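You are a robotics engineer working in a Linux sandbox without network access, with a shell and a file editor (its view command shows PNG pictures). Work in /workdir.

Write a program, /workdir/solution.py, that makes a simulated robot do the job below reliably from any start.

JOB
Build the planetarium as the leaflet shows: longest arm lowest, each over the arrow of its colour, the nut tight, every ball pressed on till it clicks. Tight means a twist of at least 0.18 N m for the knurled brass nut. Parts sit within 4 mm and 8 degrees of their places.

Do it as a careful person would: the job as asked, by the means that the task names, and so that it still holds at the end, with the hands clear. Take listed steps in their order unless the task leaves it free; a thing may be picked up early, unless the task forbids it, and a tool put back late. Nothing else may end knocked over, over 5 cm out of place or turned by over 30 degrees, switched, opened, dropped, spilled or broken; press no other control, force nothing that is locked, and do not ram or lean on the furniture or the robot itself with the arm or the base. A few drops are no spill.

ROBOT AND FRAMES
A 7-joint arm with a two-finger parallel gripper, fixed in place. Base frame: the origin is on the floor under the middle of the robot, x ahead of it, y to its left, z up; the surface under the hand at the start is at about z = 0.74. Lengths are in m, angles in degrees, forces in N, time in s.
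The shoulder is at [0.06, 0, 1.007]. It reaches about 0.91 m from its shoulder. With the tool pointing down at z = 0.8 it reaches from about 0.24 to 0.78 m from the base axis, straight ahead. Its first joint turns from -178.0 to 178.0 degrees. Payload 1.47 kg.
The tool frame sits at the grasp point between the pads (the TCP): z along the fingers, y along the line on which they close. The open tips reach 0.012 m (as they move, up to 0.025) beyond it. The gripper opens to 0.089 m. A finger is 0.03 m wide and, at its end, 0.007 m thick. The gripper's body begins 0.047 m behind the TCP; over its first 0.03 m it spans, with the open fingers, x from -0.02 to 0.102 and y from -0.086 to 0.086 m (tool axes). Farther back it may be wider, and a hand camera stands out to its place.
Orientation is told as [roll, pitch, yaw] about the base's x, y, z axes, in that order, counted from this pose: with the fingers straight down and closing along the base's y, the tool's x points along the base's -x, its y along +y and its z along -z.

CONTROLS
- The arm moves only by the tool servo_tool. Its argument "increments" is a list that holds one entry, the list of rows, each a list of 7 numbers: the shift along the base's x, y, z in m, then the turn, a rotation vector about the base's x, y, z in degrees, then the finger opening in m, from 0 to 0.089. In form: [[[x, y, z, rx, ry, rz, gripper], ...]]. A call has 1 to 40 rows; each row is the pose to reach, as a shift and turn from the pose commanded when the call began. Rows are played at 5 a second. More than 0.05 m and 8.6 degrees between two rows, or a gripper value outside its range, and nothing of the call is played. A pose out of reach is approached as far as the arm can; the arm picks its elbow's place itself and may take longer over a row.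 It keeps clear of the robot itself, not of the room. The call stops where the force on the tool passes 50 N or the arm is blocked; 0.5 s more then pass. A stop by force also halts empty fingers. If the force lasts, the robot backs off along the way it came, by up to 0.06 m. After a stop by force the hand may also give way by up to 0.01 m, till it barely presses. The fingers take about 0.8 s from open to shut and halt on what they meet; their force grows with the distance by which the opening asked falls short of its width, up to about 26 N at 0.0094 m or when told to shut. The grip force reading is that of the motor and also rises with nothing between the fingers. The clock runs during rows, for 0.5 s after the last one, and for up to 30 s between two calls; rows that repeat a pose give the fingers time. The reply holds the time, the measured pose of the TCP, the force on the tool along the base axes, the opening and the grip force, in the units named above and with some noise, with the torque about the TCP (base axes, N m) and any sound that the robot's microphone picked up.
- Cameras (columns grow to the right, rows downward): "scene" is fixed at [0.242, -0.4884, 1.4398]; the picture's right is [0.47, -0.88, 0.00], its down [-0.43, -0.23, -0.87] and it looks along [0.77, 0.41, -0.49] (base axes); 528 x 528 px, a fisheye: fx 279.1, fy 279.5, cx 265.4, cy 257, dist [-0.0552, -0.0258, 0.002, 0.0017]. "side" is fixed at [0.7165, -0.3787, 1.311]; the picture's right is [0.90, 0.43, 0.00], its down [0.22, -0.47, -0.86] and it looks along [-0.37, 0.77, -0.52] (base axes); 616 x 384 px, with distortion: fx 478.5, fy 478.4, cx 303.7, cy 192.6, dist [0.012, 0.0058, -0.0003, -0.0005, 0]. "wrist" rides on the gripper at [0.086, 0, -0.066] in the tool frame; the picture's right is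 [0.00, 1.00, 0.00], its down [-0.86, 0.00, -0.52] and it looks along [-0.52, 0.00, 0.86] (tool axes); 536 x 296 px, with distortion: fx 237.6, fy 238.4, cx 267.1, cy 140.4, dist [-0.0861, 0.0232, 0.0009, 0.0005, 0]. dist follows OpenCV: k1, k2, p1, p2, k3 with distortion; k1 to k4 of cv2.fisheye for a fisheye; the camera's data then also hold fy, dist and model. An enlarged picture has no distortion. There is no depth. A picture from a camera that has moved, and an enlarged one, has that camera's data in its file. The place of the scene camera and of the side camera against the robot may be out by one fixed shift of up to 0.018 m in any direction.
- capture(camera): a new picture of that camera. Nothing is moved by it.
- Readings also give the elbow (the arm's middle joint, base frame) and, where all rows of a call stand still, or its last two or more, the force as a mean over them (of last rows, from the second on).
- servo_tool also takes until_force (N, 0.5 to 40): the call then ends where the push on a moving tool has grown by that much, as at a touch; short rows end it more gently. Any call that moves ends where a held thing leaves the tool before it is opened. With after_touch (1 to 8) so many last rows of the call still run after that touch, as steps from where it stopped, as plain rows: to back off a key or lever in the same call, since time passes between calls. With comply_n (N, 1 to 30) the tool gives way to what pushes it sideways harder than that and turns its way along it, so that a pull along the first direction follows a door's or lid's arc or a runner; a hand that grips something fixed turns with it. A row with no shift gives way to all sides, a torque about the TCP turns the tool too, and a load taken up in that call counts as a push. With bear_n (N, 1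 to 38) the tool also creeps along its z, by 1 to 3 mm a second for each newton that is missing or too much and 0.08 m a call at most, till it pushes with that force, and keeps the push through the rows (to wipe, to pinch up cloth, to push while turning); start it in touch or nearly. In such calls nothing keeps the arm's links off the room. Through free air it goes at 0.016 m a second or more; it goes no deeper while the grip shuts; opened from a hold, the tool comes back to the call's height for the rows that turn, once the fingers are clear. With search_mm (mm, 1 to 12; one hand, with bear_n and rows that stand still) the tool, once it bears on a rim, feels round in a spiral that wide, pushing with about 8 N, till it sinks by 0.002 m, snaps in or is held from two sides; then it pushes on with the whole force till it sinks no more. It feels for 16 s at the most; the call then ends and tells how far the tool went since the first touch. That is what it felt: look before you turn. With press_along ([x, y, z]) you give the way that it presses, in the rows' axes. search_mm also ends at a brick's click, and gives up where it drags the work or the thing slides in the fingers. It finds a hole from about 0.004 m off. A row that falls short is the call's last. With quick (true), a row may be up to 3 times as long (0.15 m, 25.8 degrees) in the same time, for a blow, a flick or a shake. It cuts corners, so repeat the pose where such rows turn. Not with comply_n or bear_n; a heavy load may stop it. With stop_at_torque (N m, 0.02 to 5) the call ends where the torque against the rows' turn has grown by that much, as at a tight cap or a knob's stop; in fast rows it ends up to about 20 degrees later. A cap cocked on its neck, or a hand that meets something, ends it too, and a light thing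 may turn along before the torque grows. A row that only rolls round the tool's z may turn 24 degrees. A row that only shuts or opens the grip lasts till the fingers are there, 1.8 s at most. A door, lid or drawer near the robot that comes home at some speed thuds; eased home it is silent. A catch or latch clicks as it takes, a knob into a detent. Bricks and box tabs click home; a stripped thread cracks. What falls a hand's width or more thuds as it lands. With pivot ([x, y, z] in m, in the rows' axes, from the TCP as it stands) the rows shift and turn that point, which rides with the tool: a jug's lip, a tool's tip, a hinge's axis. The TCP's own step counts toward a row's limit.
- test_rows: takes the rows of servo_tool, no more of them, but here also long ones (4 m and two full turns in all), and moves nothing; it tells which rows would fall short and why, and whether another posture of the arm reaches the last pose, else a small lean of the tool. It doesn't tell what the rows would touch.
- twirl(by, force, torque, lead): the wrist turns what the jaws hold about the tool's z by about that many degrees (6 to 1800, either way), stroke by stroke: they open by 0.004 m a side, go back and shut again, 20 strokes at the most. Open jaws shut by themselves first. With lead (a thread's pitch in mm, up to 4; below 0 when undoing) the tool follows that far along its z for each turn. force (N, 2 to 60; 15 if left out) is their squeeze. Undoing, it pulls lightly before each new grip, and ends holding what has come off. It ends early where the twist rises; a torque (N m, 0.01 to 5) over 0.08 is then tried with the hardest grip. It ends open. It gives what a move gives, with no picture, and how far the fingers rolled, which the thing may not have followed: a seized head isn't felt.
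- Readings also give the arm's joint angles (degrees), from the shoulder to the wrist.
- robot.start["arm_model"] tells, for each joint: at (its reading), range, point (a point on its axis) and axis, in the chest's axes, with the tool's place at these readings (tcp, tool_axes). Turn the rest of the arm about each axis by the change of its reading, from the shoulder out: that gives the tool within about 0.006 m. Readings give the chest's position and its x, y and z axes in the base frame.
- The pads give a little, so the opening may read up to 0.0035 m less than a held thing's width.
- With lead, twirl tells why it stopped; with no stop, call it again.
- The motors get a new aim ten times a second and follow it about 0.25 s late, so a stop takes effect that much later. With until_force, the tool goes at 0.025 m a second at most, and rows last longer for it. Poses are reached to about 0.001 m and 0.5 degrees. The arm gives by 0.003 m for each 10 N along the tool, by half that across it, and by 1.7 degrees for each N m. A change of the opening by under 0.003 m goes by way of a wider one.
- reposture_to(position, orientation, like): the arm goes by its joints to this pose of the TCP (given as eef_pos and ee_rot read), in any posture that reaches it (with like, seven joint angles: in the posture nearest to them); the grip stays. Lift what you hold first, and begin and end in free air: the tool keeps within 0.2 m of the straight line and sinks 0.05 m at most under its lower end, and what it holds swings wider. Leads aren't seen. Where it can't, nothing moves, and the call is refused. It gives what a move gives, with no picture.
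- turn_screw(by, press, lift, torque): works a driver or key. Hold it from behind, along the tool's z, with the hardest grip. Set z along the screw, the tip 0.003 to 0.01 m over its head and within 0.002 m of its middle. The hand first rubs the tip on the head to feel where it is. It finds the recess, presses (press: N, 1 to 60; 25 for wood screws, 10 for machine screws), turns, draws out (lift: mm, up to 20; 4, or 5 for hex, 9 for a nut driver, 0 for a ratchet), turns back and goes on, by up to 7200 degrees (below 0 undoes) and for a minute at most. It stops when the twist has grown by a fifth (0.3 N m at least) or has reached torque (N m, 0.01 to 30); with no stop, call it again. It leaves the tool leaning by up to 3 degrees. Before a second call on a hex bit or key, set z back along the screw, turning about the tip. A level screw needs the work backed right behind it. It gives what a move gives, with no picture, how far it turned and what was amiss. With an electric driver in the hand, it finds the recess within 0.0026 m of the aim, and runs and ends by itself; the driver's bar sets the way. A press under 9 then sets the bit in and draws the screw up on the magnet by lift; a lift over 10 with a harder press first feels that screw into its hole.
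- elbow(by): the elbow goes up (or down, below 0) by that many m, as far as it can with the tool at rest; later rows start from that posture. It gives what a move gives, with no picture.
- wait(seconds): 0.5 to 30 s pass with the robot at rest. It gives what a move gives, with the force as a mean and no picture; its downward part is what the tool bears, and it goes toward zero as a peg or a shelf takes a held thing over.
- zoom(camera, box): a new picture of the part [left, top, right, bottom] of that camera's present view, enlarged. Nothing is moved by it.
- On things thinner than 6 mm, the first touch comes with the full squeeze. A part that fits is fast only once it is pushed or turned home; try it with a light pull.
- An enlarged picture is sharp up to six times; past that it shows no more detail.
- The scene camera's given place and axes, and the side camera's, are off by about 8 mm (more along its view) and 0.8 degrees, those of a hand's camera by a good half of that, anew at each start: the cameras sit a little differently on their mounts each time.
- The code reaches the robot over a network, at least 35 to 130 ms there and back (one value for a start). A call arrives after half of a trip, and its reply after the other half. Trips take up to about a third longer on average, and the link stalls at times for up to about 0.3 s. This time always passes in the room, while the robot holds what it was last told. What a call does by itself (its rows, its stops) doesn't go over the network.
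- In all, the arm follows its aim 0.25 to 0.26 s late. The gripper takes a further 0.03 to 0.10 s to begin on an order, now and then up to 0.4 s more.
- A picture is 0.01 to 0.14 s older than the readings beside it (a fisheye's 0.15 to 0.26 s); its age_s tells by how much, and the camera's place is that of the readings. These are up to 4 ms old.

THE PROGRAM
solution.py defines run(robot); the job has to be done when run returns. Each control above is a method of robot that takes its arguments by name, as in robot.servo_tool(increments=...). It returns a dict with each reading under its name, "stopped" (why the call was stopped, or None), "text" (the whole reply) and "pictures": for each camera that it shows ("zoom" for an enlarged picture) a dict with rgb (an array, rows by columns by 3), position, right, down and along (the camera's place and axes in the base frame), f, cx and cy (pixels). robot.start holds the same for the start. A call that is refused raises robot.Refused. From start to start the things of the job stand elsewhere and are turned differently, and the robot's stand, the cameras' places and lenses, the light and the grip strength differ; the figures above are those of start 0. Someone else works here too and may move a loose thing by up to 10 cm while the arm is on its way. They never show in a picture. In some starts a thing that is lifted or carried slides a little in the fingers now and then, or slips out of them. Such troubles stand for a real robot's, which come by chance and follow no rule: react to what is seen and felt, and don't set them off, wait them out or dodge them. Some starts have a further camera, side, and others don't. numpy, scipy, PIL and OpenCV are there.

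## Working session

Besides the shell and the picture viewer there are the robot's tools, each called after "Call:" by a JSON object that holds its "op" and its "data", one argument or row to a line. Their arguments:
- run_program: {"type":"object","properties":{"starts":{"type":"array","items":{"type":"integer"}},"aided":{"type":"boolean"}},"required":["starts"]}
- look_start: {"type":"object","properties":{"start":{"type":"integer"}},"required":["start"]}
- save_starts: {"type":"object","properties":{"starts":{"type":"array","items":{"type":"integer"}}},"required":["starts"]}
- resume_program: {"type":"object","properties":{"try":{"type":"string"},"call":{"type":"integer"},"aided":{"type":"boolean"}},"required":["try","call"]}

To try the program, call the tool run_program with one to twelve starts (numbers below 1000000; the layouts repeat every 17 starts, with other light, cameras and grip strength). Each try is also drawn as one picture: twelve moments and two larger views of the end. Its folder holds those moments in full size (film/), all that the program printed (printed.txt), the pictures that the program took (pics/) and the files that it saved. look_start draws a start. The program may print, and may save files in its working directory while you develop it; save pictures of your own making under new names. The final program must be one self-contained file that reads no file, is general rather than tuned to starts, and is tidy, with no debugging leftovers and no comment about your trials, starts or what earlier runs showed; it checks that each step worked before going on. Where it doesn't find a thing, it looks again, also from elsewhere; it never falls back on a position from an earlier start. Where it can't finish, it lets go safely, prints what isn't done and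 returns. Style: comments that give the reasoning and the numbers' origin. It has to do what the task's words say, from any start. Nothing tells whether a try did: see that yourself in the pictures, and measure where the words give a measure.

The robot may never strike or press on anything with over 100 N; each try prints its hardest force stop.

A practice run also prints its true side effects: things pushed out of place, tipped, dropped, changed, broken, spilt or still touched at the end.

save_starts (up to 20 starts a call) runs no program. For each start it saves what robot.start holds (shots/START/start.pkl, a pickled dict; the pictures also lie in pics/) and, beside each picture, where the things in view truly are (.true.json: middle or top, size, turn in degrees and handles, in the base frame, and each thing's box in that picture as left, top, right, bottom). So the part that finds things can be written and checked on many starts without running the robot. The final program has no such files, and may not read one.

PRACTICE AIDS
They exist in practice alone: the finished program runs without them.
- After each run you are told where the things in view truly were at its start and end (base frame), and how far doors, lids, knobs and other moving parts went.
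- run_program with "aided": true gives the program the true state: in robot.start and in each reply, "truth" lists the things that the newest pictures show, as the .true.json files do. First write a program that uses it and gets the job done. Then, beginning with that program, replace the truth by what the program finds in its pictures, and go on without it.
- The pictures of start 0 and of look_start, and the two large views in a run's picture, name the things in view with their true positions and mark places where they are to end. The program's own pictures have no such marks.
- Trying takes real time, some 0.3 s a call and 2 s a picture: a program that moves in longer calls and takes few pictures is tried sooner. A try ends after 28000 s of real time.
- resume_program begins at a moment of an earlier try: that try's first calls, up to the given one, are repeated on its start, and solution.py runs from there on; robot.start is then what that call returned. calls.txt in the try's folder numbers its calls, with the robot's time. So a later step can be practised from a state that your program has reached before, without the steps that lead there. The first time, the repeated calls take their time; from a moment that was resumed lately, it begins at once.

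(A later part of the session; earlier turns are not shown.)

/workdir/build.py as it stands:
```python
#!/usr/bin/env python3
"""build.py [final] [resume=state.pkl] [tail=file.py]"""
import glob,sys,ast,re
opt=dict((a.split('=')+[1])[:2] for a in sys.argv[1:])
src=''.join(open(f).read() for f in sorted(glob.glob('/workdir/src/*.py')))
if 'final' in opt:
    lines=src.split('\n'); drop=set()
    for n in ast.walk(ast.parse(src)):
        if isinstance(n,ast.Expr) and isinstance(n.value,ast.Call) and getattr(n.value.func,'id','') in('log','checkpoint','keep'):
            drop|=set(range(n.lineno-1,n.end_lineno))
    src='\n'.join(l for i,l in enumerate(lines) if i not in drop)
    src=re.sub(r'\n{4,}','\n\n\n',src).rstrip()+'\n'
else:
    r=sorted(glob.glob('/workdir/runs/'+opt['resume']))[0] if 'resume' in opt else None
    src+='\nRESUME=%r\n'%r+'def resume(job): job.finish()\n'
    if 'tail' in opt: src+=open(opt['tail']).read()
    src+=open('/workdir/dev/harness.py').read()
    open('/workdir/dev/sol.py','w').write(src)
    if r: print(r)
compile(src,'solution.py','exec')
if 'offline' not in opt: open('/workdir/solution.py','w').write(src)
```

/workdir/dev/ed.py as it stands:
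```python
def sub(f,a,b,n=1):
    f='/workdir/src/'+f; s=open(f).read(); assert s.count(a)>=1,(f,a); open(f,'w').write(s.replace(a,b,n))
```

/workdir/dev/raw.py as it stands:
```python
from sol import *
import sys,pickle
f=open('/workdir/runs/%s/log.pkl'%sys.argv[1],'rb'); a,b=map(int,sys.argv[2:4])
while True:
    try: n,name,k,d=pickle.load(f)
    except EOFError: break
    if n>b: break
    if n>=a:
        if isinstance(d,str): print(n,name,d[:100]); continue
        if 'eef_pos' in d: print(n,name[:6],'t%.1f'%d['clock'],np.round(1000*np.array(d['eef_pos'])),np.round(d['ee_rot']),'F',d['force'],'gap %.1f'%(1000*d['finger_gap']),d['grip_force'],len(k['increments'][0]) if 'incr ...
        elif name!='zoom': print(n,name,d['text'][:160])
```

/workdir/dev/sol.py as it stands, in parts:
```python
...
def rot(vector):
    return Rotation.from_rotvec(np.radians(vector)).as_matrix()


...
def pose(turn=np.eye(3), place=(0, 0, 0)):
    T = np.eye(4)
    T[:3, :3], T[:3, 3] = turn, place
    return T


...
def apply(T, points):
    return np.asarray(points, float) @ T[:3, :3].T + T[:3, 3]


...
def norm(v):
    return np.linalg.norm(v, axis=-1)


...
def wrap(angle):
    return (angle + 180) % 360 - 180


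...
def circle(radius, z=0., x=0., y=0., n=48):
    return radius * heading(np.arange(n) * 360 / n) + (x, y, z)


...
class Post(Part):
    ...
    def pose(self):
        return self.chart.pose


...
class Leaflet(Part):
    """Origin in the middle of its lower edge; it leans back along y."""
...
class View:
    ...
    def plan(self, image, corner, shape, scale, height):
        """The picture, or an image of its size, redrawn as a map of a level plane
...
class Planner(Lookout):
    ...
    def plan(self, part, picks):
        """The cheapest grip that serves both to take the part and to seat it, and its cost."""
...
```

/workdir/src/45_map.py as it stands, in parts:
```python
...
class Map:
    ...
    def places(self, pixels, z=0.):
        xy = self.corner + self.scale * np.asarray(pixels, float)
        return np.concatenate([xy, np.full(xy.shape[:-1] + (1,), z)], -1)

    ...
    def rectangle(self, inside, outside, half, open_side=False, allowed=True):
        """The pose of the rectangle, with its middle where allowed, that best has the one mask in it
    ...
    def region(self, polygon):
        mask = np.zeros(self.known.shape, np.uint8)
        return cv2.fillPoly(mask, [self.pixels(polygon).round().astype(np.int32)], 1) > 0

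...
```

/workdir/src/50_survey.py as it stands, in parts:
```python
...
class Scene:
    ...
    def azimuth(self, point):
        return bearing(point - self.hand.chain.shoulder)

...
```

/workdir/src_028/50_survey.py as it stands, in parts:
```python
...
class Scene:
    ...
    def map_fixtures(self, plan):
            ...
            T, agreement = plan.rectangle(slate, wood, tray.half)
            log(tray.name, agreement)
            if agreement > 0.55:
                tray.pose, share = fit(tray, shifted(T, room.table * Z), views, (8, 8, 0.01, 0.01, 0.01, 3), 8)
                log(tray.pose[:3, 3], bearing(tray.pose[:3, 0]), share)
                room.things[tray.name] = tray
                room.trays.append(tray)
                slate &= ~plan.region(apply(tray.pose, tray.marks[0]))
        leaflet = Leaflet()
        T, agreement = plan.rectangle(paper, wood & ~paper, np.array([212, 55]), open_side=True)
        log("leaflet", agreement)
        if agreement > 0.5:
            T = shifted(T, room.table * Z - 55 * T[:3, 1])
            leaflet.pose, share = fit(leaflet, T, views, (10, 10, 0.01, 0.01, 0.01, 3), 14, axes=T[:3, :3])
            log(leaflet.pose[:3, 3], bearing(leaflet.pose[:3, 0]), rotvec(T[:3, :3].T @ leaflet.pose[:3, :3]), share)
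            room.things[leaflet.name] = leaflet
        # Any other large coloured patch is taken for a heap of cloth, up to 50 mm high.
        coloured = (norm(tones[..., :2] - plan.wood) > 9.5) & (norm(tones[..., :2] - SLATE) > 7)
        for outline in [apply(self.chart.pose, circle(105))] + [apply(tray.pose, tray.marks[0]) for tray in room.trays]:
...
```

```bash
cd /workdir; cat src/45_map.py | sed -n 95,169p; grep -n "def map_fixtures" -A60 src/50_survey.py; cat dev/t22.py
```

```text
        outlines = [self.places(c[:, 0])[:, :2].astype(np.float32)
                    for c in cv2.findContours(mask, cv2.RETR_EXTERNAL, cv2.CHAIN_APPROX_SIMPLE)[0]]
        return sorted((c for c in outlines if cv2.contourArea(c) > least), key=cv2.contourArea, reverse=True)

    def rectangle(self, inside, outside, half, open_side=False, allowed=True):
        """The pose of the rectangle, with its middle where allowed, that best has the one mask in it
        and the other round it (but for its +y side, if that is open), and the mean agreement, up to 1."""
        coarse = 6.
        inside, outside, allowed = (
            cv2.resize(np.float32(mask), None, None, self.scale / coarse, self.scale / coarse, cv2.INTER_AREA)
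            for mask in (inside & self.known, outside & self.known, np.broadcast_to(allowed, inside.shape)))
        offsets = grid(norm(half) + 30, coarse)
        best = (0, None)
        for yaw in range(0, 360 if open_side else 180, 3):
            local = offsets @ rot(yaw * Z)[:2, :2].astype(np.float32)
            depth = (half - np.abs(local)).min(-1)
            within = ((depth > 0) & (depth < 50)).astype(np.float32)
            band = ((depth <= 0) & (depth > -20) & ~(open_side & (local[..., 1] > half[1]))).astype(np.float32)
            score = (cv2.filter2D(inside - outside / 2, -1, within / within.sum(), borderType=cv2.BORDER_CONSTANT)
                     + cv2.filter2D(outside - inside / 2, -1, band / band.sum(), borderType=cv2.BORDER_CONSTANT)) / 2
            _, value, _, spot = cv2.minMaxLoc(score * allowed)
            if value > best[0]:
                best = value, pose(rot(yaw * Z), self.places((np.add(spot, 0.5) * coarse / self.scale) - 0.5))
        return best[::-1]

    def region(self, polygon):
        mask = np.zeros(self.known.shape, np.uint8)
        return cv2.fillPoly(mask, [self.pixels(polygon).round().astype(np.int32)], 1) > 0

    def edges(self):
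        """For six directions, how clearly the tone changes over 4 mm that way."""
        if self.contrasts is None:
            steps = 2.2 / self.scale * heading(np.arange(0, 180, 30))[:, :2]
            self.contrasts = [distinct(slid(self.tones, step), slid(self.tones, -step)) for step in steps]
        return self.contrasts

    def footprint(self, spheres, margin):
        mask = np.zeros(self.known.shape, np.uint8)
        for (column, row), radius in zip(self.pixels(spheres).round().astype(int), spheres[:, 3]):
            cv2.circle(mask, (int(column), int(row)), int((radius + margin) / self.scale), 1, -1)
        return mask > 0

    def discs(self, part, ground, allowed, count):
        """The likeliest places of a round thing of the part's hue and size, with their scores.
        ground masks what such a thing may stand on, allowed where its middle may be."""
        radius = part.top[0]
        if isinstance(part, Ball):      # seen aslant and from nearer, a ball covers more of the map
            radius *= 1.03 + radius / 400
        hole = part.hole + 1 if part.hole else 0
        distance = norm(grid(radius, self.scale))
        kernel = ((distance >= hole) & (distance <= 0.85 * radius)).astype(np.float32)
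        match = cv2.filter2D(likeness(self.tones, part.hue, 1.1), -1, kernel / kernel.sum())
        steps = (radius / self.scale * heading(np.arange(0, 360, 30))[:, :2]).round()
        rim = sum(slid(self.edges()[k % 6], step) for k, step in enumerate(steps)) / 12
        score = rim * np.sqrt(np.maximum(match, 0)) * allowed
        found = []
        for column, row in peaks(score, int(radius / self.scale) | 1, 6 * count):
            place = self.places((column, row))
            inner = sample(self.tones, self.pixels(place + circle((hole + 1.4 * radius) / 2.2, n=16)))
            round_about = self.pixels(place + circle(radius + 6, n=16))
            stands_out = distinct(inner[:, None], sample(self.tones, round_about)).mean()
            standing = sample(ground.astype(np.float32), round_about).mean()
            found.append((score[row, column] * match[row, column] ** 0.5 * stands_out * min(1, 0.1 + 1.4 * standing), place))
        found.sort(key=lambda entry: -entry[0])
        return [entry for entry in found[:count] if entry[0] > max(0.04, 0.3 * found[0][0])]

    def beam(self, arm, hub):
        """The direction in which a beam of the arm's hue and length leaves a hub, and how clear it is."""
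        yaws = np.arange(0, 360, 1.5)
        middle = hub + np.arange(18, arm.length, 3.)[:, None, None] * heading(yaws)
        on, left, right = (sample(self.tones, self.pixels(middle + d * heading(yaws + 90))) for d in (0, 9, -9))
        score = (likeness(on, arm.hue, 1.6) ** 0.5 * np.minimum(distinct(on, left), distinct(on, right))).mean(0)
        score = ndimage.gaussian_filter1d(score, 1, mode="wrap")
        return yaws[score.argmax()], score.max()

139:    def map_fixtures(self, plan):
140-        """Enter the trays with their pegs, the leaflet and the cloths."""
141-        room, tones, views = self.room, plan.tones, plan.views
142-        wood = likeness(tones, plan.wood, 1.2) > 0.4
143-        light = tones[..., 2] - np.median(tones[..., 2][wood & plan.known])
144-        slate = (likeness(tones, SLATE, 1.2) > 0.45) & (light > -10) & (light < 1) & (tones[..., 1] > 27.8)
145-        paper = (tones[..., 0] < 40.5) & (light > -1.5) & ~slate
146-        pegs = [(x, y) for x in (-102, -34, 34, 102) for y in (-70, 0, 70)]
147-        for tray in (Tray("peg tray", 230, pegs), Tray("plain tray", 270, [])):
148-            T, agreement = plan.rectangle(slate, wood, tray.half)
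149-            log(tray.name, agreement)
150-            if agreement > 0.55:
151-                tray.pose, share = fit(tray, shifted(T, room.table * Z), views, (8, 8, 0.01, 0.01, 0.01, 3), 8)
152-                log(tray.pose[:3, 3], bearing(tray.pose[:3, 0]), share)
153-                room.things[tray.name] = tray
154-                room.trays.append(tray)
155-                slate &= ~plan.region(apply(tray.pose, tray.marks[0]))
156-        # The leaflet stands by the base. Farther off, a pale floor past the table's end would pass for it.
157-        leaflet, near = Leaflet(), plan.region(apply(self.chart.pose, circle(520)))
158-        T, agreement = plan.rectangle(paper, wood & ~paper, np.array([212, 55]), open_side=True, allowed=near)
159-        log("leaflet", agreement)
160-        if agreement > 0.4:
161-            T = shifted(T, room.table * Z - 55 * T[:3, 1])
162-            leaflet.pose, share = fit(leaflet, T, views, (10, 10, 0.01, 0.01, 0.01, 3), 14, axes=T[:3, :3])
163-            log(leaflet.pose[:3, 3], bearing(leaflet.pose[:3, 0]), rotvec(T[:3, :3].T @ leaflet.pose[:3, :3]), share)
164-            room.things[leaflet.name] = leaflet
165-        # Any other large coloured patch is taken for a heap of cloth, up to 50 mm high.
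166-        coloured = (norm(tones[..., :2] - plan.wood) > 9.5) & (norm(tones[..., :2] - SLATE) > 7)
167-        for outline in [apply(self.chart.pose, circle(105))] + [apply(tray.pose, tray.marks[0]) for tray in room.trays]:
168-            coloured &= ~plan.region(outline)
169-        for outline in plan.patches(coloured, 14, 50, 8000):
170-            depth = cv2.distanceTransform(plan.region(outline).astype(np.uint8), cv2.DIST_L2, 3)[::10, ::10] * plan.scale
171-            rows, columns = np.nonzero(depth > 8)
172-            radii = np.minimum(depth[rows, columns], 25)
173-            middles = plan.places(10 * np.column_stack([columns, rows]), room.table) + radii[:, None] * Z
174-            self.cloths.enter(np.column_stack([middles, radii]))
175-
176-    def merge(self, views):
177-        """A map of what the views show of the table, within the arm's reach."""
178-        shoulder = self.hand.chain.shoulder
179-        middles = [self.azimuth(view.eye[:3, 3]) for view in views]
180-        sector = np.vstack([shoulder + r * heading(np.linspace(min(middles) - 20, max(middles) + 20, 30))
181-                            for r in (150, 950)])
182-        tall = [thing for thing in self.room.things.values() if thing.seated or isinstance(thing, Leaflet)]
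183-        return Map(views, self.room.table + 11, sector.min(0), sector.max(0), tall)
184-
185-    def whole_table(self):
186-        """The parts lie within 65 degrees of the base, as seen from the shoulder."""
187-        return self.azimuth(self.chart.pose[:3, 3]) + np.arange(-70, 71, 14)
188-
189-    def map_table(self):
190-        views = self.sweep(self.whole_table())
191-        plan = self.merge(views)
192-        self.map_fixtures(plan)
193-        self.rebalance(plan)
194-        plan = self.merge(views)
195-        self.locate(self.parts, plan)
196-        # A part can be set down for a new grip on bare wood or well inside a tray. The floor
197-        # has the wood's hue too, so only what lies between things on the table counts.
198-        standing = [thing.spheres()[:, :2] for thing in self.room.things.values()
199-                    if thing.pose is not None and (thing not in self.parts or thing.merit > 0.5)]
"""leaflet: best and best rival"""
from sol import *
import sol,glob
from multiprocessing import Pool
from mont import mont
sol.log=lambda *a:None
def one(f):
    job=load_state(f); s=int(f.split('start')[1].split('/')[0])
    for k in ('leaflet','peg tray','plain tray'): job.room.things.pop(k,None)
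    job.room.trays=[]; plan=job.merge(job.views); rec=[]
    orig=plan.rectangle
    def spy(i,o,h,open_side=False,allowed=True):
        r=orig(i,o,h,open_side,allowed)
        if open_side:
            T=r[0]; away=~plan.region(apply(T,circle(200)))
            r2=orig(i,o,h,True,allowed&away); rec.append((r,r2,i,o))
        return r
    plan.rectangle=spy; job.map_fixtures(plan); (T,a),(T2,b),i,o=rec[0]; c=job.chart.pose[:3,3]
    d=lambda T:'%s d %.0f face %.0f beyond %.0f'%(T[:2,3].round(),norm((T[:3,3]-c)[:2]),wrap(bearing(T[:3,1])-job.azimuth(T[:3,3])),(T[:3,3]-c)@T[:3,1])
    im=cv2.resize(np.uint8(np.dstack([o*150,i*255,plan.known*70])),(300,500),interpolation=cv2.INTER_AREA)
    return 'L%d %d %.2f %s | rival %.2f %s'%(s%17,s,a,d(T),b,d(T2)),im,s
if __name__=='__main__':
    R=Pool(2).map(one,sorted(glob.glob('/workdir/runs/02[3-8]_*/state_*_views.pkl')),1)
    for r in sorted(R,key=lambda r:r[2]%17): print(r[0])
    mont([r[1] for r in R if r[2] in(125,148,142,131,146)],5,'/workdir/v/a.png',1)
```

```bash
cd /workdir; cat src/10_geometry.py; sed -n 40,94p src/45_map.py; grep -n "def azimuth" -A3 src/50_survey.py
```

```text
from itertools import islice, product

import cv2
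import numpy as np
from scipy import ndimage
from scipy.spatial import ConvexHull
from scipy.spatial.transform import Rotation

X, Y, Z = np.eye(3)


class Trouble(Exception):
    """A step did not work out; the message says which."""


class Impasse(Trouble):
    """All the ways round a trouble have been tried."""


# ------------------------------------------------------------------ geometry
# Lengths are in mm and angles in degrees; poses are 4 x 4 matrices.

def rot(vector):
    return Rotation.from_rotvec(np.radians(vector)).as_matrix()


def rotvec(matrix):
    return np.degrees(Rotation.from_matrix(matrix).as_rotvec())


def pose(turn=np.eye(3), place=(0, 0, 0)):
    T = np.eye(4)
    T[:3, :3], T[:3, 3] = turn, place
    return T


def inverse(T):
    return pose(T[:3, :3].T, -T[:3, :3].T @ T[:3, 3])


def apply(T, points):
    return np.asarray(points, float) @ T[:3, :3].T + T[:3, 3]


def shifted(T, by):
    return pose(T[:3, :3], T[:3, 3] + by)


def norm(v):
    return np.linalg.norm(v, axis=-1)


def unit(v):
    return v / np.maximum(norm(v), 1e-12)[..., None]


def either_way(*amounts):
    return [0] + [sign * amount for amount in amounts for sign in (1, -1)]


def wrap(angle):
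    return (angle + 180) % 360 - 180


def bearing(v):
    return np.degrees(np.arctan2(v[..., 1], v[..., 0]))


def heading(angle):
    a = np.radians(angle)
    return np.stack([np.cos(a), np.sin(a), np.zeros_like(a)], -1)


def angle_between(a, b):
    return np.degrees(np.arccos(np.clip((unit(a) * unit(b)).sum(-1), -1, 1)))


def tilt_of(T):
    return angle_between(T[:3, 2], Z)


def swing(a, b):
    """The shortest turn that takes direction a to direction b."""
    axis = np.cross(a, b)
    if norm(axis) < 1e-9:
        axis = np.cross(a, X if abs(unit(a)[0]) < 0.9 else Y)
    return rot(unit(axis) * angle_between(a, b))


def apart(A, B):
    """Distance and angle between two poses."""
    return norm(A[:3, 3] - B[:3, 3]), norm(rotvec(B[:3, :3] @ A[:3, :3].T))


def between(A, B, share):
    turn = rot(share * rotvec(B[:3, :3] @ A[:3, :3].T)) @ A[:3, :3]
    return pose(turn, A[:3, 3] + share * (B[:3, 3] - A[:3, 3]))


def pointing_down(yaw, lean=0):
    """Tool axes with the camera on the side opposite to yaw. A positive lean swings
    the hand away from its camera's side, so that the camera looks more steeply down."""
    return rot(yaw * Z) @ rot(lean * Y) @ np.diag([-1., 1., -1.])


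def circle(radius, z=0., x=0., y=0., n=48):
    return radius * heading(np.arange(n) * 360 / n) + (x, y, z)


def cylinder(radius, low, high, x=0., y=0.):
    return np.vstack([circle(radius, low, x, y), circle(radius, high, x, y)])


def corners(x0, x1, y0, y1, z0, z1):
    return np.array([[x, y, z] for x in (x0, x1) for y in (y0, y1) for z in (z0, z1)], float)


def beads(a, b, radius, spacing=None):
    """A rod as a row of spheres (x, y, z, radius), for clearance sums."""
    a, b = np.asarray(a, float), np.asarray(b, float)
    n = int(np.ceil(norm(b - a) / (spacing or radius))) + 1
    return with_radius(np.linspace(a, b, n), radius)


def with_radius(points, radius):
    points = np.atleast_2d(points)
    return np.column_stack([points, np.full(len(points), radius)])


def moved(T, spheres):
    return np.column_stack([apply(T, spheres[:, :3]), spheres[:, 3]])


    """The image that holds, at each pixel, the value found one step (columns, rows) away."""
    return cv2.warpAffine(image, np.column_stack([np.eye(2), step]), image.shape[1::-1],
                          flags=cv2.INTER_LINEAR | cv2.WARP_INVERSE_MAP)


def peaks(score, spacing, count):
    """(column, row) of the highest local maxima."""
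    rows, columns = np.nonzero((score > 0) & (score >= cv2.dilate(score, np.ones((spacing, spacing), np.uint8))))
    best = np.argsort(-score[rows, columns])[:count]
    return np.column_stack([columns[best], rows[best]])


class Map:
    """Views merged into one picture from above, true to scale at the height where
    hubs and small balls lie."""

    def __init__(self, views, height, low, high, hiding=(), scale=1.5):
        self.views, self.contrasts = views, None
        self.corner, self.scale, self.height = np.array(low[:2], float), scale, height
        shape = tuple(int(n) for n in (np.subtract(high, low)[1::-1] / scale))
        total, weights = np.zeros(shape + (3,), np.float32), np.zeros(shape, np.float32)
        for view in views:
            # Each view counts most in its middle, and not at all where the table is hidden.
            clear = np.pad(view.depths(hiding) > 1e3, 1).astype(np.uint8)
            weight = (cv2.distanceTransform(clear, cv2.DIST_L2, 3)[1:-1, 1:-1] / 100) ** 3
            shrink = scale * view.f / (view.eye[2, 3] - height)
            rgb = cv2.GaussianBlur(view.rgb, (0, 0), shrink / 2.5) if shrink > 1.5 else view.rgb
            weight = view.plan(weight, self.corner, shape, scale, height)
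            total += weight[..., None] * view.plan(rgb, self.corner, shape, scale, height)
            weights += weight
        self.known = weights > 1e-4
        total /= np.maximum(weights, 1e-4)[..., None]
        self.tones = tone(cv2.GaussianBlur(total, (0, 0), 0.7), views[0].source.balance)
        # The wood's hue shifts with its sheen, so it is taken from the map itself.
        self.wood = np.median(np.vstack([self.tones[(likeness(self.tones, WOOD, 1.5) > 0.3) & self.known, :2], WOOD]), 0)

    def pixels(self, points):
        return (np.asarray(points)[..., :2] - self.corner) / self.scale

    def places(self, pixels, z=0.):
        xy = self.corner + self.scale * np.asarray(pixels, float)
        return np.concatenate([xy, np.full(xy.shape[:-1] + (1,), z)], -1)

    def witnesses(self, place):
        """The views that show a place on the map, the most squarely first."""
        point = np.array([*place[:2], self.height])
        margin = {view: np.minimum(view.pixels(point), (view.width, view.height) - view.pixels(point)).min()
                  for view in self.views}
        return sorted((view for view in self.views if margin[view] > 12), key=margin.get, reverse=True)

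    def patches(self, mask, closing, opening, least):
        """Outlines of the large regions of a mask, in mm; closing and opening in mm, least in mm^2."""
        mask = (mask & self.known).astype(np.uint8)
        for how, size in ((cv2.MORPH_OPEN, 4), (cv2.MORPH_CLOSE, closing), (cv2.MORPH_OPEN, opening)):
            mask = cv2.morphologyEx(mask, how, (norm(grid(size / 2, self.scale)) <= size / 2).astype(np.uint8))
54:    def azimuth(self, point):
55-        return bearing(point - self.hand.chain.shoulder)
56-
57-    def overhead(self, azimuth, out=520, height=420):
```

```bash
cd /workdir/dev; cat > e1.py <<'EOF'
from ed import sub
sub('45_map.py','''    def rectangle(self, inside, outside, half, open_side=False, allowed=True):
        """The pose of the rectangle, with its middle where allowed, that best has the one mask in it
        and the other round it (but for its +y side, if that is open), and the mean agreement, up to 1."""
        coarse = 6.
        inside, outside, allowed = (
            cv2.resize(np.float32(mask), None, None, self.scale / coarse, self.scale / coarse, cv2.INTER_AREA)
            for mask in (inside & self.known, outside & self.known, np.broadcast_to(allowed, inside.shape)))
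''','''    def rectangle(self, inside, outside, half, open_side=False, allowed=lambda middles, yaw: True):
        """Of the allowed poses of a rectangle, the one that best has the one mask in it and the other
        round it (but for its +y side, if that is open), and the mean agreement, up to 1."""
        coarse = 6.
        inside, outside = (cv2.resize(np.float32(mask & self.known), None, None, *[self.scale / coarse] * 2, cv2.INTER_AREA)
                           for mask in (inside, outside))
        middles = self.places((np.dstack(np.indices(inside.shape)[::-1]) + 0.5) * coarse / self.scale - 0.5)
''')
sub('45_map.py','''            _, value, _, spot = cv2.minMaxLoc(score * allowed)
            if value > best[0]:
                best = value, pose(rot(yaw * Z), self.places((np.add(spot, 0.5) * coarse / self.scale) - 0.5))
''','''            _, value, _, (column, row) = cv2.minMaxLoc(score * allowed(middles, yaw))
            if value > best[0]:
                best = value, pose(rot(yaw * Z), middles[row, column])
''')
sub('50_survey.py','''        # The leaflet stands by the base. Farther off, a pale floor past the table's end would pass for it.
        leaflet, near = Leaflet(), plan.region(apply(self.chart.pose, circle(520)))
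        T, agreement = plan.rectangle(paper, wood & ~paper, np.array([212, 55]), open_side=True, allowed=near)
''','''        leaflet = Leaflet()
        T, agreement = plan.rectangle(paper, wood & ~paper, np.array([212, 55]), open_side=True, allowed=self.legible)
''')
sub('50_survey.py','''    def map_fixtures(self, plan):
''','''    def legible(self, places, yaw):
        """Where the leaflet may stand with that yaw: by the base and facing the robot.
        Elsewhere, a pale floor past the table's edge would pass for it."""
        return (norm((places - self.chart.pose[:3, 3])[..., :2]) < 520) & (np.abs(wrap(self.azimuth(places) - yaw - 90)) < 45)

    def map_fixtures(self, plan):
''')
EOF
python3 e1.py; sed -i 's/def spy(i,o,h,open_side=False,allowed=True)/def spy(i,o,h,open_side=False,allowed=lambda m,y:True)/; s/T=r\[0\]; away=.*/T=r[0]/; s/r2=orig(i,o,h,True,allowed&away)/r2=orig(i,o,h,True,lambda m,y:allowed(m,y)\&(norm((m-T[:3,3])[...,:2])>200))/' t22.py; cd ..; python3 build.py offline; cd dev; time python3 t22.py
```

```text
L0 102 0.70 [579. 605.] d 263 face 2 beyond 257 | rival 0.40 [417. 731.] d 292 face -10 beyond 260
L0 119 0.78 [580. 603.] d 263 face 2 beyond 256 | rival 0.48 [424. 735.] d 297 face -16 beyond 253
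L0 136 0.78 [576. 609.] d 190 face 1 beyond 188 | rival 0.48 [420. 735.] d 260 face -13 beyond 188
L1 103 0.77 [689. 488.] d 345 face 4 beyond 342 | rival 0.48 [563. 644.] d 388 face -16 beyond 335
L1 103 0.77 [688. 490.] d 346 face 4 beyond 344 | rival 0.47 [556. 646.] d 388 face -16 beyond 330
L1 120 0.78 [689. 491.] d 346 face 4 beyond 344 | rival 0.49 [557. 647.] d 388 face -16 beyond 331
L1 137 0.78 [690. 490.] d 346 face 4 beyond 344 | rival 0.51 [612. 676.] d 437 face -45 beyond 244
L1 137 0.78 [690. 490.] d 347 face 4 beyond 345 | rival 0.51 [612. 676.] d 438 face -45 beyond 244
L2 104 0.78 [880.  24.] d 231 face 4 beyond 223 | rival 0.49 [868. 228.] d 351 face -13 beyond 218
L2 121 0.79 [877.  48.] d 252 face -0 beyond 248 | rival 0.49 [ 895. -156.] d 301 face 17 beyond 247
L2 121 0.79 [879.  48.] d 254 face -0 beyond 250 | rival 0.49 [ 897. -156.] d 302 face 17 beyond 248
L2 138 0.79 [875.  49.] d 250 face -0 beyond 246 | rival 0.49 [ 905. -149.] d 307 face 22 beyond 239
L3 105 0.85 [724.  37.] d 220 face -6 beyond 210 | rival 0.50 [ 718. -167.] d 255 face 17 beyond 199
L3 122 0.85 [725.  37.] d 221 face -6 beyond 211 | rival 0.51 [ 719. -167.] d 255 face 17 beyond 200
L3 139 0.82 [723.  37.] d 220 face -6 beyond 209 | rival 0.50 [ 717. -167.] d 254 face 17 beyond 198
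L4 106 0.85 [537. 569.] d 218 face 1 beyond 206 | rival 0.52 [693. 443.] d 342 face 19 beyond 191
L4 123 0.84 [539. 571.] d 221 face 1 beyond 208 | rival 0.51 [695. 445.] d 344 face 19 beyond 194
L4 140 0.78 [553. 559.] d 166 face 2 beyond 166 | rival 0.46 [709. 433.] d 271 face 17 beyond 166
L5 107 0.80 [669. 445.] d 270 face 9 beyond 262 | rival 0.50 [525. 589.] d 297 face -7 beyond 262
L5 124 0.80 [672. 445.] d 272 face 9 beyond 264 | rival 0.51 [582. 625.] d 350 face -44 beyond 177
L5 141 0.79 [669. 444.] d 327 face 9 beyond 323 | rival 0.55 [579. 624.] d 413 face -44 beyond 211
L6 108 0.43 [745. 514.] d 387 face 14 beyond 369 | rival 0.41 [121. 526.] d 374 face -29 beyond 5
L6 108 0.67 [745. 509.] d 384 face 14 beyond 365 | rival 0.47 [ 475. -175.] d 480 face 11 beyond 152
L6 125 0.63 [741. 510.] d 382 face 14 beyond 364 | rival 0.49 [ 477. -180.] d 485 face 8 beyond 179
L6 142 0.68 [743. 509.] d 383 face 14 beyond 364 | rival 0.49 [ 473. -175.] d 480 face 5 beyond 198
L7 109 0.79 [700. 484.] d 266 face 8 beyond 261 | rival 0.49 [556. 628.] d 304 face -7 beyond 261
L7 126 0.79 [699. 485.] d 266 face 8 beyond 261 | rival 0.51 [615. 671.] d 363 face -44 beyond 169
L7 143 0.79 [695. 485.] d 262 face 8 beyond 258 | rival 0.52 [611. 671.] d 361 face -45 beyond 165
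L8 110 0.81 [581. 608.] d 255 face -4 beyond 248 | rival 0.49 [725. 464.] d 362 face 10 beyond 248
L8 127 0.82 [582. 607.] d 256 face -4 beyond 248 | rival 0.49 [726. 463.] d 363 face 10 beyond 248
L8 144 0.81 [580. 612.] d 256 face -5 beyond 250 | rival 0.51 [724. 468.] d 360 face 10 beyond 250
L9 111 0.83 [742.   0.] d 172 face -0 beyond 162 | rival 0.50 [ 742. -204.] d 307 face 20 beyond 148
L9 128 0.86 [746.  -1.] d 175 face 0 beyond 166 | rival 0.50 [ 746. -205.] d 310 face 20 beyond 152
L9 145 0.86 [744.  -0.] d 174 face 0 beyond 164 | rival 0.50 [ 744. -204.] d 308 face 20 beyond 150
L10 112 0.78 [582. 597.] d 259 face -4 beyond 259 | rival 0.46 [732. 459.] d 329 face 20 beyond 234
L10 129 0.78 [586. 594.] d 259 face -3 beyond 259 | rival 0.46 [448. 744.] d 340 face -20 beyond 257
L10 146 0.78 [585. 594.] d 259 face -4 beyond 259 | rival 0.46 [447. 744.] d 340 face -21 beyond 256
L11 113 0.75 [ 733. -168.] d 212 face 14 beyond 199 | rival 0.51 [793.  24.] d 286 face -44 beyond 113
L11 113 0.75 [ 728. -168.] d 207 face 14 beyond 194 | rival 0.51 [794.  24.] d 286 face -44 beyond 114
L11 130 0.77 [ 730. -168.] d 210 face 14 beyond 197 | rival 0.51 [790.  24.] d 283 face -44 beyond 111
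L11 147 0.78 [ 732. -168.] d 211 face 14 beyond 198 | rival 0.52 [792.  24.] d 285 face -44 beyond 112
L12 114 0.77 [786.  32.] d 208 face 0 beyond 203 | rival 0.50 [786. 236.] d 267 face -21 beyond 196
L12 131 0.78 [786.  31.] d 208 face 1 beyond 203 | rival 0.50 [786. 235.] d 267 face -21 beyond 196
L12 148 0.78 [788.  38.] d 209 face -3 beyond 207 | rival 0.49 [788. 242.] d 272 face -21 beyond 198
L13 115 0.81 [825. 229.] d 204 face -23 beyond 171 | rival 0.48 [813.  25.] d 203 face 1 beyond 164
L13 115 0.81 [824. 229.] d 204 face -23 beyond 170 | rival 0.48 [812.  25.] d 201 face 1 beyond 163
L13 132 0.79 [822. 228.] d 201 face -23 beyond 168 | rival 0.48 [816.  24.] d 206 face 1 beyond 167
L13 149 0.80 [827. 229.] d 206 face -23 beyond 173 | rival 0.48 [815.  25.] d 205 face 1 beyond 166
L14 116 0.84 [594. 521.] d 324 face 1 beyond 321 | rival 0.49 [738. 377.] d 408 face 16 beyond 321
L14 133 0.83 [590. 520.] d 320 face 1 beyond 317 | rival 0.50 [740. 382.] d 411 face 19 beyond 312
L14 150 0.83 [595. 519.] d 324 face 1 beyond 320 | rival 0.48 [739. 375.] d 409 face 16 beyond 320
L15 100 0.81 [788. 117.] d 274 face -9 beyond 262 | rival 0.49 [788. -87.] d 290 face 10 beyond 255
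L15 117 0.80 [787. 118.] d 273 face -9 beyond 261 | rival 0.49 [787. -86.] d 289 face 10 beyond 254
L15 134 0.79 [786. 118.] d 272 face -9 beyond 260 | rival 0.49 [786. -86.] d 288 face 10 beyond 253
L15 151 0.81 [790. 118.] d 276 face -9 beyond 264 | rival 0.49 [790. -86.] d 292 face 10 beyond 257
L16 101 0.77 [762. -11.] d 215 face 7 beyond 209 | rival 0.53 [810. 187.] d 311 face -44 beyond 141
L16 118 0.77 [764. -11.] d 217 face 7 beyond 211 | rival 0.53 [806. 187.] d 308 face -44 beyond 138
L16 135 0.77 [759.  -5.] d 212 face 6 beyond 207 | rival 0.52 [807. 193.] d 312 face -44 beyond 136
L16 152 0.77 [761.  -5.] d 214 face 6 beyond 209 | rival 0.52 [809. 193.] d 314 face -44 beyond 138
real	1m44.918s
user	3m24.439s
sys	0m0.800s
```

```bash
cd /workdir/dev; ls; cat t21.py 2>/dev/null | head -40; python3 raw.py 028_start147 580 596; cat ../src/40_camera.py | sed -n 150,299p
```

```text
__pycache__
balls.py
cal0.py
det.py
e1.py
e2.py
e3.py
e4.py
e5.py
e6.py
e7.py
ed.py
fake.py
fen.py
harness.py
hv.py
lg.sh
m.py
maps.py
meas.py
mkcases.py
mont.py
pics.py
plan0.py
plan1.py
raw.py
show.py
sol.py
t.py
t1.py
t10.py
t11.py
t12.py
t13.py
t14.py
t15.py
t16.py
t17.py
t18.py
t19.py
t2.py
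t20.py
t21.py
t22.py
t3.py
t4.py
t5.py
t6.py
t7.py
t8.py
t9.py
t_b.py
t_c.py
t_h.py
t_m.py
t_r.py
t_s.py
t_s2.py
t_three.py
t_tint.py
t_up.py
t_y.py
tail.py
thr.py
truth.py
x0.py
zs.py
from sol import *
import pickle,glob
for st,call in (('nut',352),('yellow_planet',666)):
    job=load_state([f for f in glob.glob('/workdir/runs/028_start148/state_*_%s.pkl'%st) if 'held' not in f][0])
    f=open('/workdir/runs/028_start148/log.pkl','rb')
    while True:
        n,name,k,d=pickle.load(f)
        if n in(call-1,call) and 'eef_pos' in d: print(d['text'].replace('\n',' | ')[:600])
        if n==call: break
    job.hand.note(d); T=job.hand.pose
    for n,t in job.room.things.items():
        if t.pose is None or not len(t.spheres()): continue
        c=job.room.clearance(T,job.hand.gap,[m for m in job.room.things if m!=n],tips=50,horizon=60)[0]
        if c<45: print(n,c)
    print('arm',job.room.arm_clearance(job.hand.joints), job.room.things['leaflet'].pose[:3,3])
581 servo_ t966.4 [607.  32. 980.] [  -0.  -30. -120.] F [0.1, -1.3, 0.1] gap 39.9 0.1 2  
582 repost t968.6 [ 251. -208. 1000.] [   0.   12. -140.] F [0.5, -0.3, -0.5] gap 39.9 0.1   
583 servo_ t970.6 [ 251. -209. 1000.] [   0.   12. -140.] F [-0.5, -0.1, 0.2] gap 88.4 0.1 4  
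586 test_rows every row is in reach
587 servo_ t973.5 [ 304. -159.  825.] [   0.  -14. -135.] F [-0.3, 0.4, -0.2] gap 88.4 0.0 9  
589 test_rows every row is in reach
590 servo_ t977.1 [ 305. -159.  860.] [   0.  -14. -135.] F [0.7, -0.1, 0.5] gap 88.4 0.1 2  
591 servo_ t981.8 [ 269. -205.  811.] [ -0. -20. 135.] F [0.5, 0.1, -0.1] gap 51.4 0.2 18  
593 wait t983.6 [ 269. -205.  811.] [ -0. -20. 135.] F [-0.3, -0.4, 0.7] gap 51.4 0.0   
594 servo_ t984.9 [ 269. -204.  861.] [ -0. -20. 135.] F [-0.4, -0.2, 0.1] gap 51.4 0.0 3  
595 repost t986.7 [ 262. -180.  998.] [  0.  12. 100.] F [0.0, 0.9, -0.1] gap 51.4 0.0   
596 servo_ t988.5 [ 262. -181.  998.] [  0.  12. 100.] F [-0.2, 0.2, -0.8] gap 88.8 0.1 4  
        score = edge_strength(gradients, pixels, normals[::thin], 0.03).mean(1) - 0.05 * norm(shifts) / reach
        if score.max() > best[0]:
            best = score.max(), shifted(turned, shifts[score.argmax()])
    return best[1]


def match_edges(part, views, placed, sigma, slack, others=()):
    """Fit a part's edges to pictures. placed(x, view) gives the part's pose in the camera's
    frame for the unknowns x, which are expected within sigma; slack is how many mm the
    edges may be out at first. Returns x and the share of the edges that was found."""
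    sigma = np.asarray(sigma, float)
    x = np.zeros(len(sigma))
    depths = [view.depths(others) for view in views]
    share = 0.
    for narrowing in (1, 0.7, 0.45, 0.3, 0.15, 0, 0):
        slopes, misses, weights, scales = [], [], [], []
        for view, depth in zip(views, depths):
            C = placed(x, view)
            points, normals = view.outline(part, C)
            seen = apply(C, points)
            clear = sample(depth, view.project(seen), cv2.INTER_NEAREST) > seen[:, 2] + 3
            if clear.sum() < 8:
                continue
            points, normals, pixels = points[clear], normals[clear], view.project(seen[clear])
            zoom = view.f / seen[clear, 2].mean()
            reach = max(2.5, part.roughness * zoom, narrowing * slack * zoom)
            offset, contrast = view.nearest_edge(pixels, normals, round(2 * reach) / 2)
            slopes.append(np.column_stack([((view.project(apply(placed(x + 0.01 * e, view), points)) - pixels)
                                            * normals).sum(1) / 0.01 for e in np.eye(len(x))]))
            misses.append(offset)
            weights.append(np.clip(contrast / 1.5 - 0.3, 0, 1))
            scales.append(np.full(len(offset), reach / 4))
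        if not slopes:
            return x, 0.
        J, miss, weight, scale = map(np.concatenate, (slopes, misses, weights, scales))
        step = np.zeros(len(x))
        for k in (3, 2, 1.4, 1, 1):
            # Neighbouring points err together: about ten count as one independent reading.
            w = 0.1 * weight / (scale ** 2 + ((miss - J @ step) / k) ** 2)
            step = np.linalg.solve(J.T @ (w[:, None] * J) + np.diag(sigma ** -2), J.T @ (w * miss) - x / sigma ** 2)
        x = x + step
        share = np.mean((weight > 0.3) & (np.abs(miss - J @ step) < 2 * scale))
    return x, share


def nudged(T, x, axes=np.eye(3)):
    """The pose shifted by x[:3] and turned about its origin by x[3:], both in the given axes."""
    return pose(rot(axes @ x[3:6]) @ T[:3, :3], T[:3, 3] + axes @ x[:3])


def fit(part, T, views, sigma, slack, others=(), axes=np.eye(3)):
    """Refine the pose of a part that stands still while the views are taken."""
    seen = {view: inverse(view.eye) for view in views}
    x, share = match_edges(part, views, lambda x, view: seen[view] @ nudged(T, x, axes), sigma, slack, others)
    return nudged(T, x, axes), share


def fit_in_hand(part, grip, view, sigma, slack, axes):
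    """Refine the pose of the held part in the tool frame."""
    seen = inverse(view.source.mount)
    x, share = match_edges(part, [view], lambda x, view: seen @ nudged(grip, x, axes), sigma, slack)
    return nudged(grip, x, axes), share


def directions(spacing, about=Z, within=180):
    """Evenly spread directions, about spacing degrees apart, in a cone."""
    share = (1 - np.cos(np.radians(within))) / 2
    k = np.arange(int(41253 * share / spacing ** 2)) + 0.5
    z = 1 - 2 * share * k / len(k)
    return (heading(137.508 * k) * np.sqrt(1 - z ** 2)[:, None] + z[:, None] * Z) @ swing(Z, about).T


def stub_evidence(ball, view, centre, ways, others=()):
    """For each way in which a ball's stub might point (in the camera's frame, like the centre):
    the mm of its outline that show as edges in the view, less those that should and don't."""
    zoom = view.f / centre[2]
    gradients = view.gradients(max(0.8, 0.3 * zoom))
    depths, eye = view.depths(others), unit(-centre)
    evidence = []
    for way in np.array_split(ways[:, None], len(ways) // 1500 + 1):
        aside = unit(np.cross(way, eye + 1e-6))
        nearer, facing = np.cross(aside, way), way @ eye
        pieces = []     # points from the centre, their stretch of outline, whether the stub itself shows them
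        for radius, out, side in ball.rims:
            n = int(3 * radius + 8)
            cos, sin = heading(np.arange(n) * 360 / n).T[:2, :, None]
            # Of a face that is turned away, the near half of the rim shows, and nothing of the hole.
            shown = (side * facing > 0.3 * (radius < 3)) | ((sin.T > 0) & (radius > 3))
            pieces.append((out * way + radius * (cos * aside + sin * nearer),
                           (cos * nearer - sin * aside) * 2 * np.pi * radius / n, shown))
        for side in (5, -5):
            points = (ball.depth - np.arange(0.5, 4)[:, None]) * way + side * aside
            pieces.append((points, way + 0 * points, np.ones(points.shape[:2], bool)))
        points, stretch, shown = (np.concatenate(part, 1) for part in zip(*pieces))
        # The ball hides what is behind it, and its own limb proves nothing.
        sight = unit(centre + points)
        off_limb = norm(np.cross(centre, sight)) - ball.radius
        shown &= (off_limb > 0.7) | ((off_limb < -0.7) & ((points * sight).sum(-1) < 0))
        pixels = view.project(centre + points)
        shown &= view.inside(pixels, 2) & (sample(depths, pixels, cv2.INTER_NEAREST) > centre[2] + points[..., 2])
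        tangent = (view.project(centre + points + stretch) - pixels) / zoom
        strength = edge_strength(gradients, pixels, unit(tangent)[..., ::-1] * (1, -1), 0.17 / zoom)
        evidence.append((shown * norm(tangent) * (strength - 0.4)).sum(1))
    return np.concatenate(evidence)


class Camera:
    def __init__(self, hand):
        self.hand = hand
        self.lens = {k: v for k, v in hand.robot.start["pictures"]["wrist"].items() if k != "rgb"}
        self.size = np.array(hand.robot.start["pictures"]["wrist"]["rgb"].shape[1::-1])
        self.mount, self.balance = MOUNT, np.ones(3)
        self.biases, self.bias = [], np.zeros(6)

    def take(self, box=None):
        box = (0, 0, *self.size) if box is None else box
        reply = self.hand.robot.zoom(camera="wrist", box=[int(b) for b in box])
        view = View(self, reply["pictures"]["zoom"])
        # A picture's stated place is finer and fresher than the last move's reading,
        # but lies off it by a constant, which is averaged out here.
        T = self.hand.pose
        self.biases.append([*(view.told - T)[:3, 3], *rotvec(view.told[:3, :3] @ T[:3, :3].T)])
        self.bias = np.median(self.biases, 0)
        return view

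    def raw_pixels(self, points, tool):
        """Where points lie in the camera's own, distorted picture."""
        seen = apply(inverse(tool @ self.mount), points)
        flat = np.clip(seen[..., :2] / np.maximum(seen[..., 2:], 5), -1.5, 1.5)
        r2, lens = (flat ** 2).sum(-1, keepdims=True), self.lens
        flat *= 1 + lens["dist"][0] * r2 + lens["dist"][1] * r2 ** 2
        return flat * lens["f"] + (lens["cx"], lens["cy"])

    def frame(self, points, margin):
        """An enlarged picture that holds the points, with a margin in mm round them."""
        points = np.atleast_2d(points)
        pixels = self.raw_pixels(points, self.hand.pose)
        distance = norm(points - apply(self.hand.pose, self.mount[:3, 3])).min()
        low, high = pixels.min(0), pixels.max(0)
        # Enlarging more than six times shows nothing more.
        half = self.size / 2 * np.clip(((high - low + 2 * margin * self.lens["f"] / distance) / self.size).max(), 1 / 6, 1)
        middle = np.clip((low + high) / 2, half, self.size - half)
        return self.take(np.concatenate([middle - half, middle + half]).round())

    def viewpoint(self, target, distance, yaw, lean, up=10, right=0):
        """The tool pose that has the target so many degrees off the picture's middle."""
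        R = pointing_down(yaw, lean)
        ray = self.mount[:3, :3] @ unit(np.array([np.tan(np.radians(right)), -np.tan(np.radians(up)), 1]))
        return pose(R, target - R @ (self.mount[:3, 3] + distance * ray))
```

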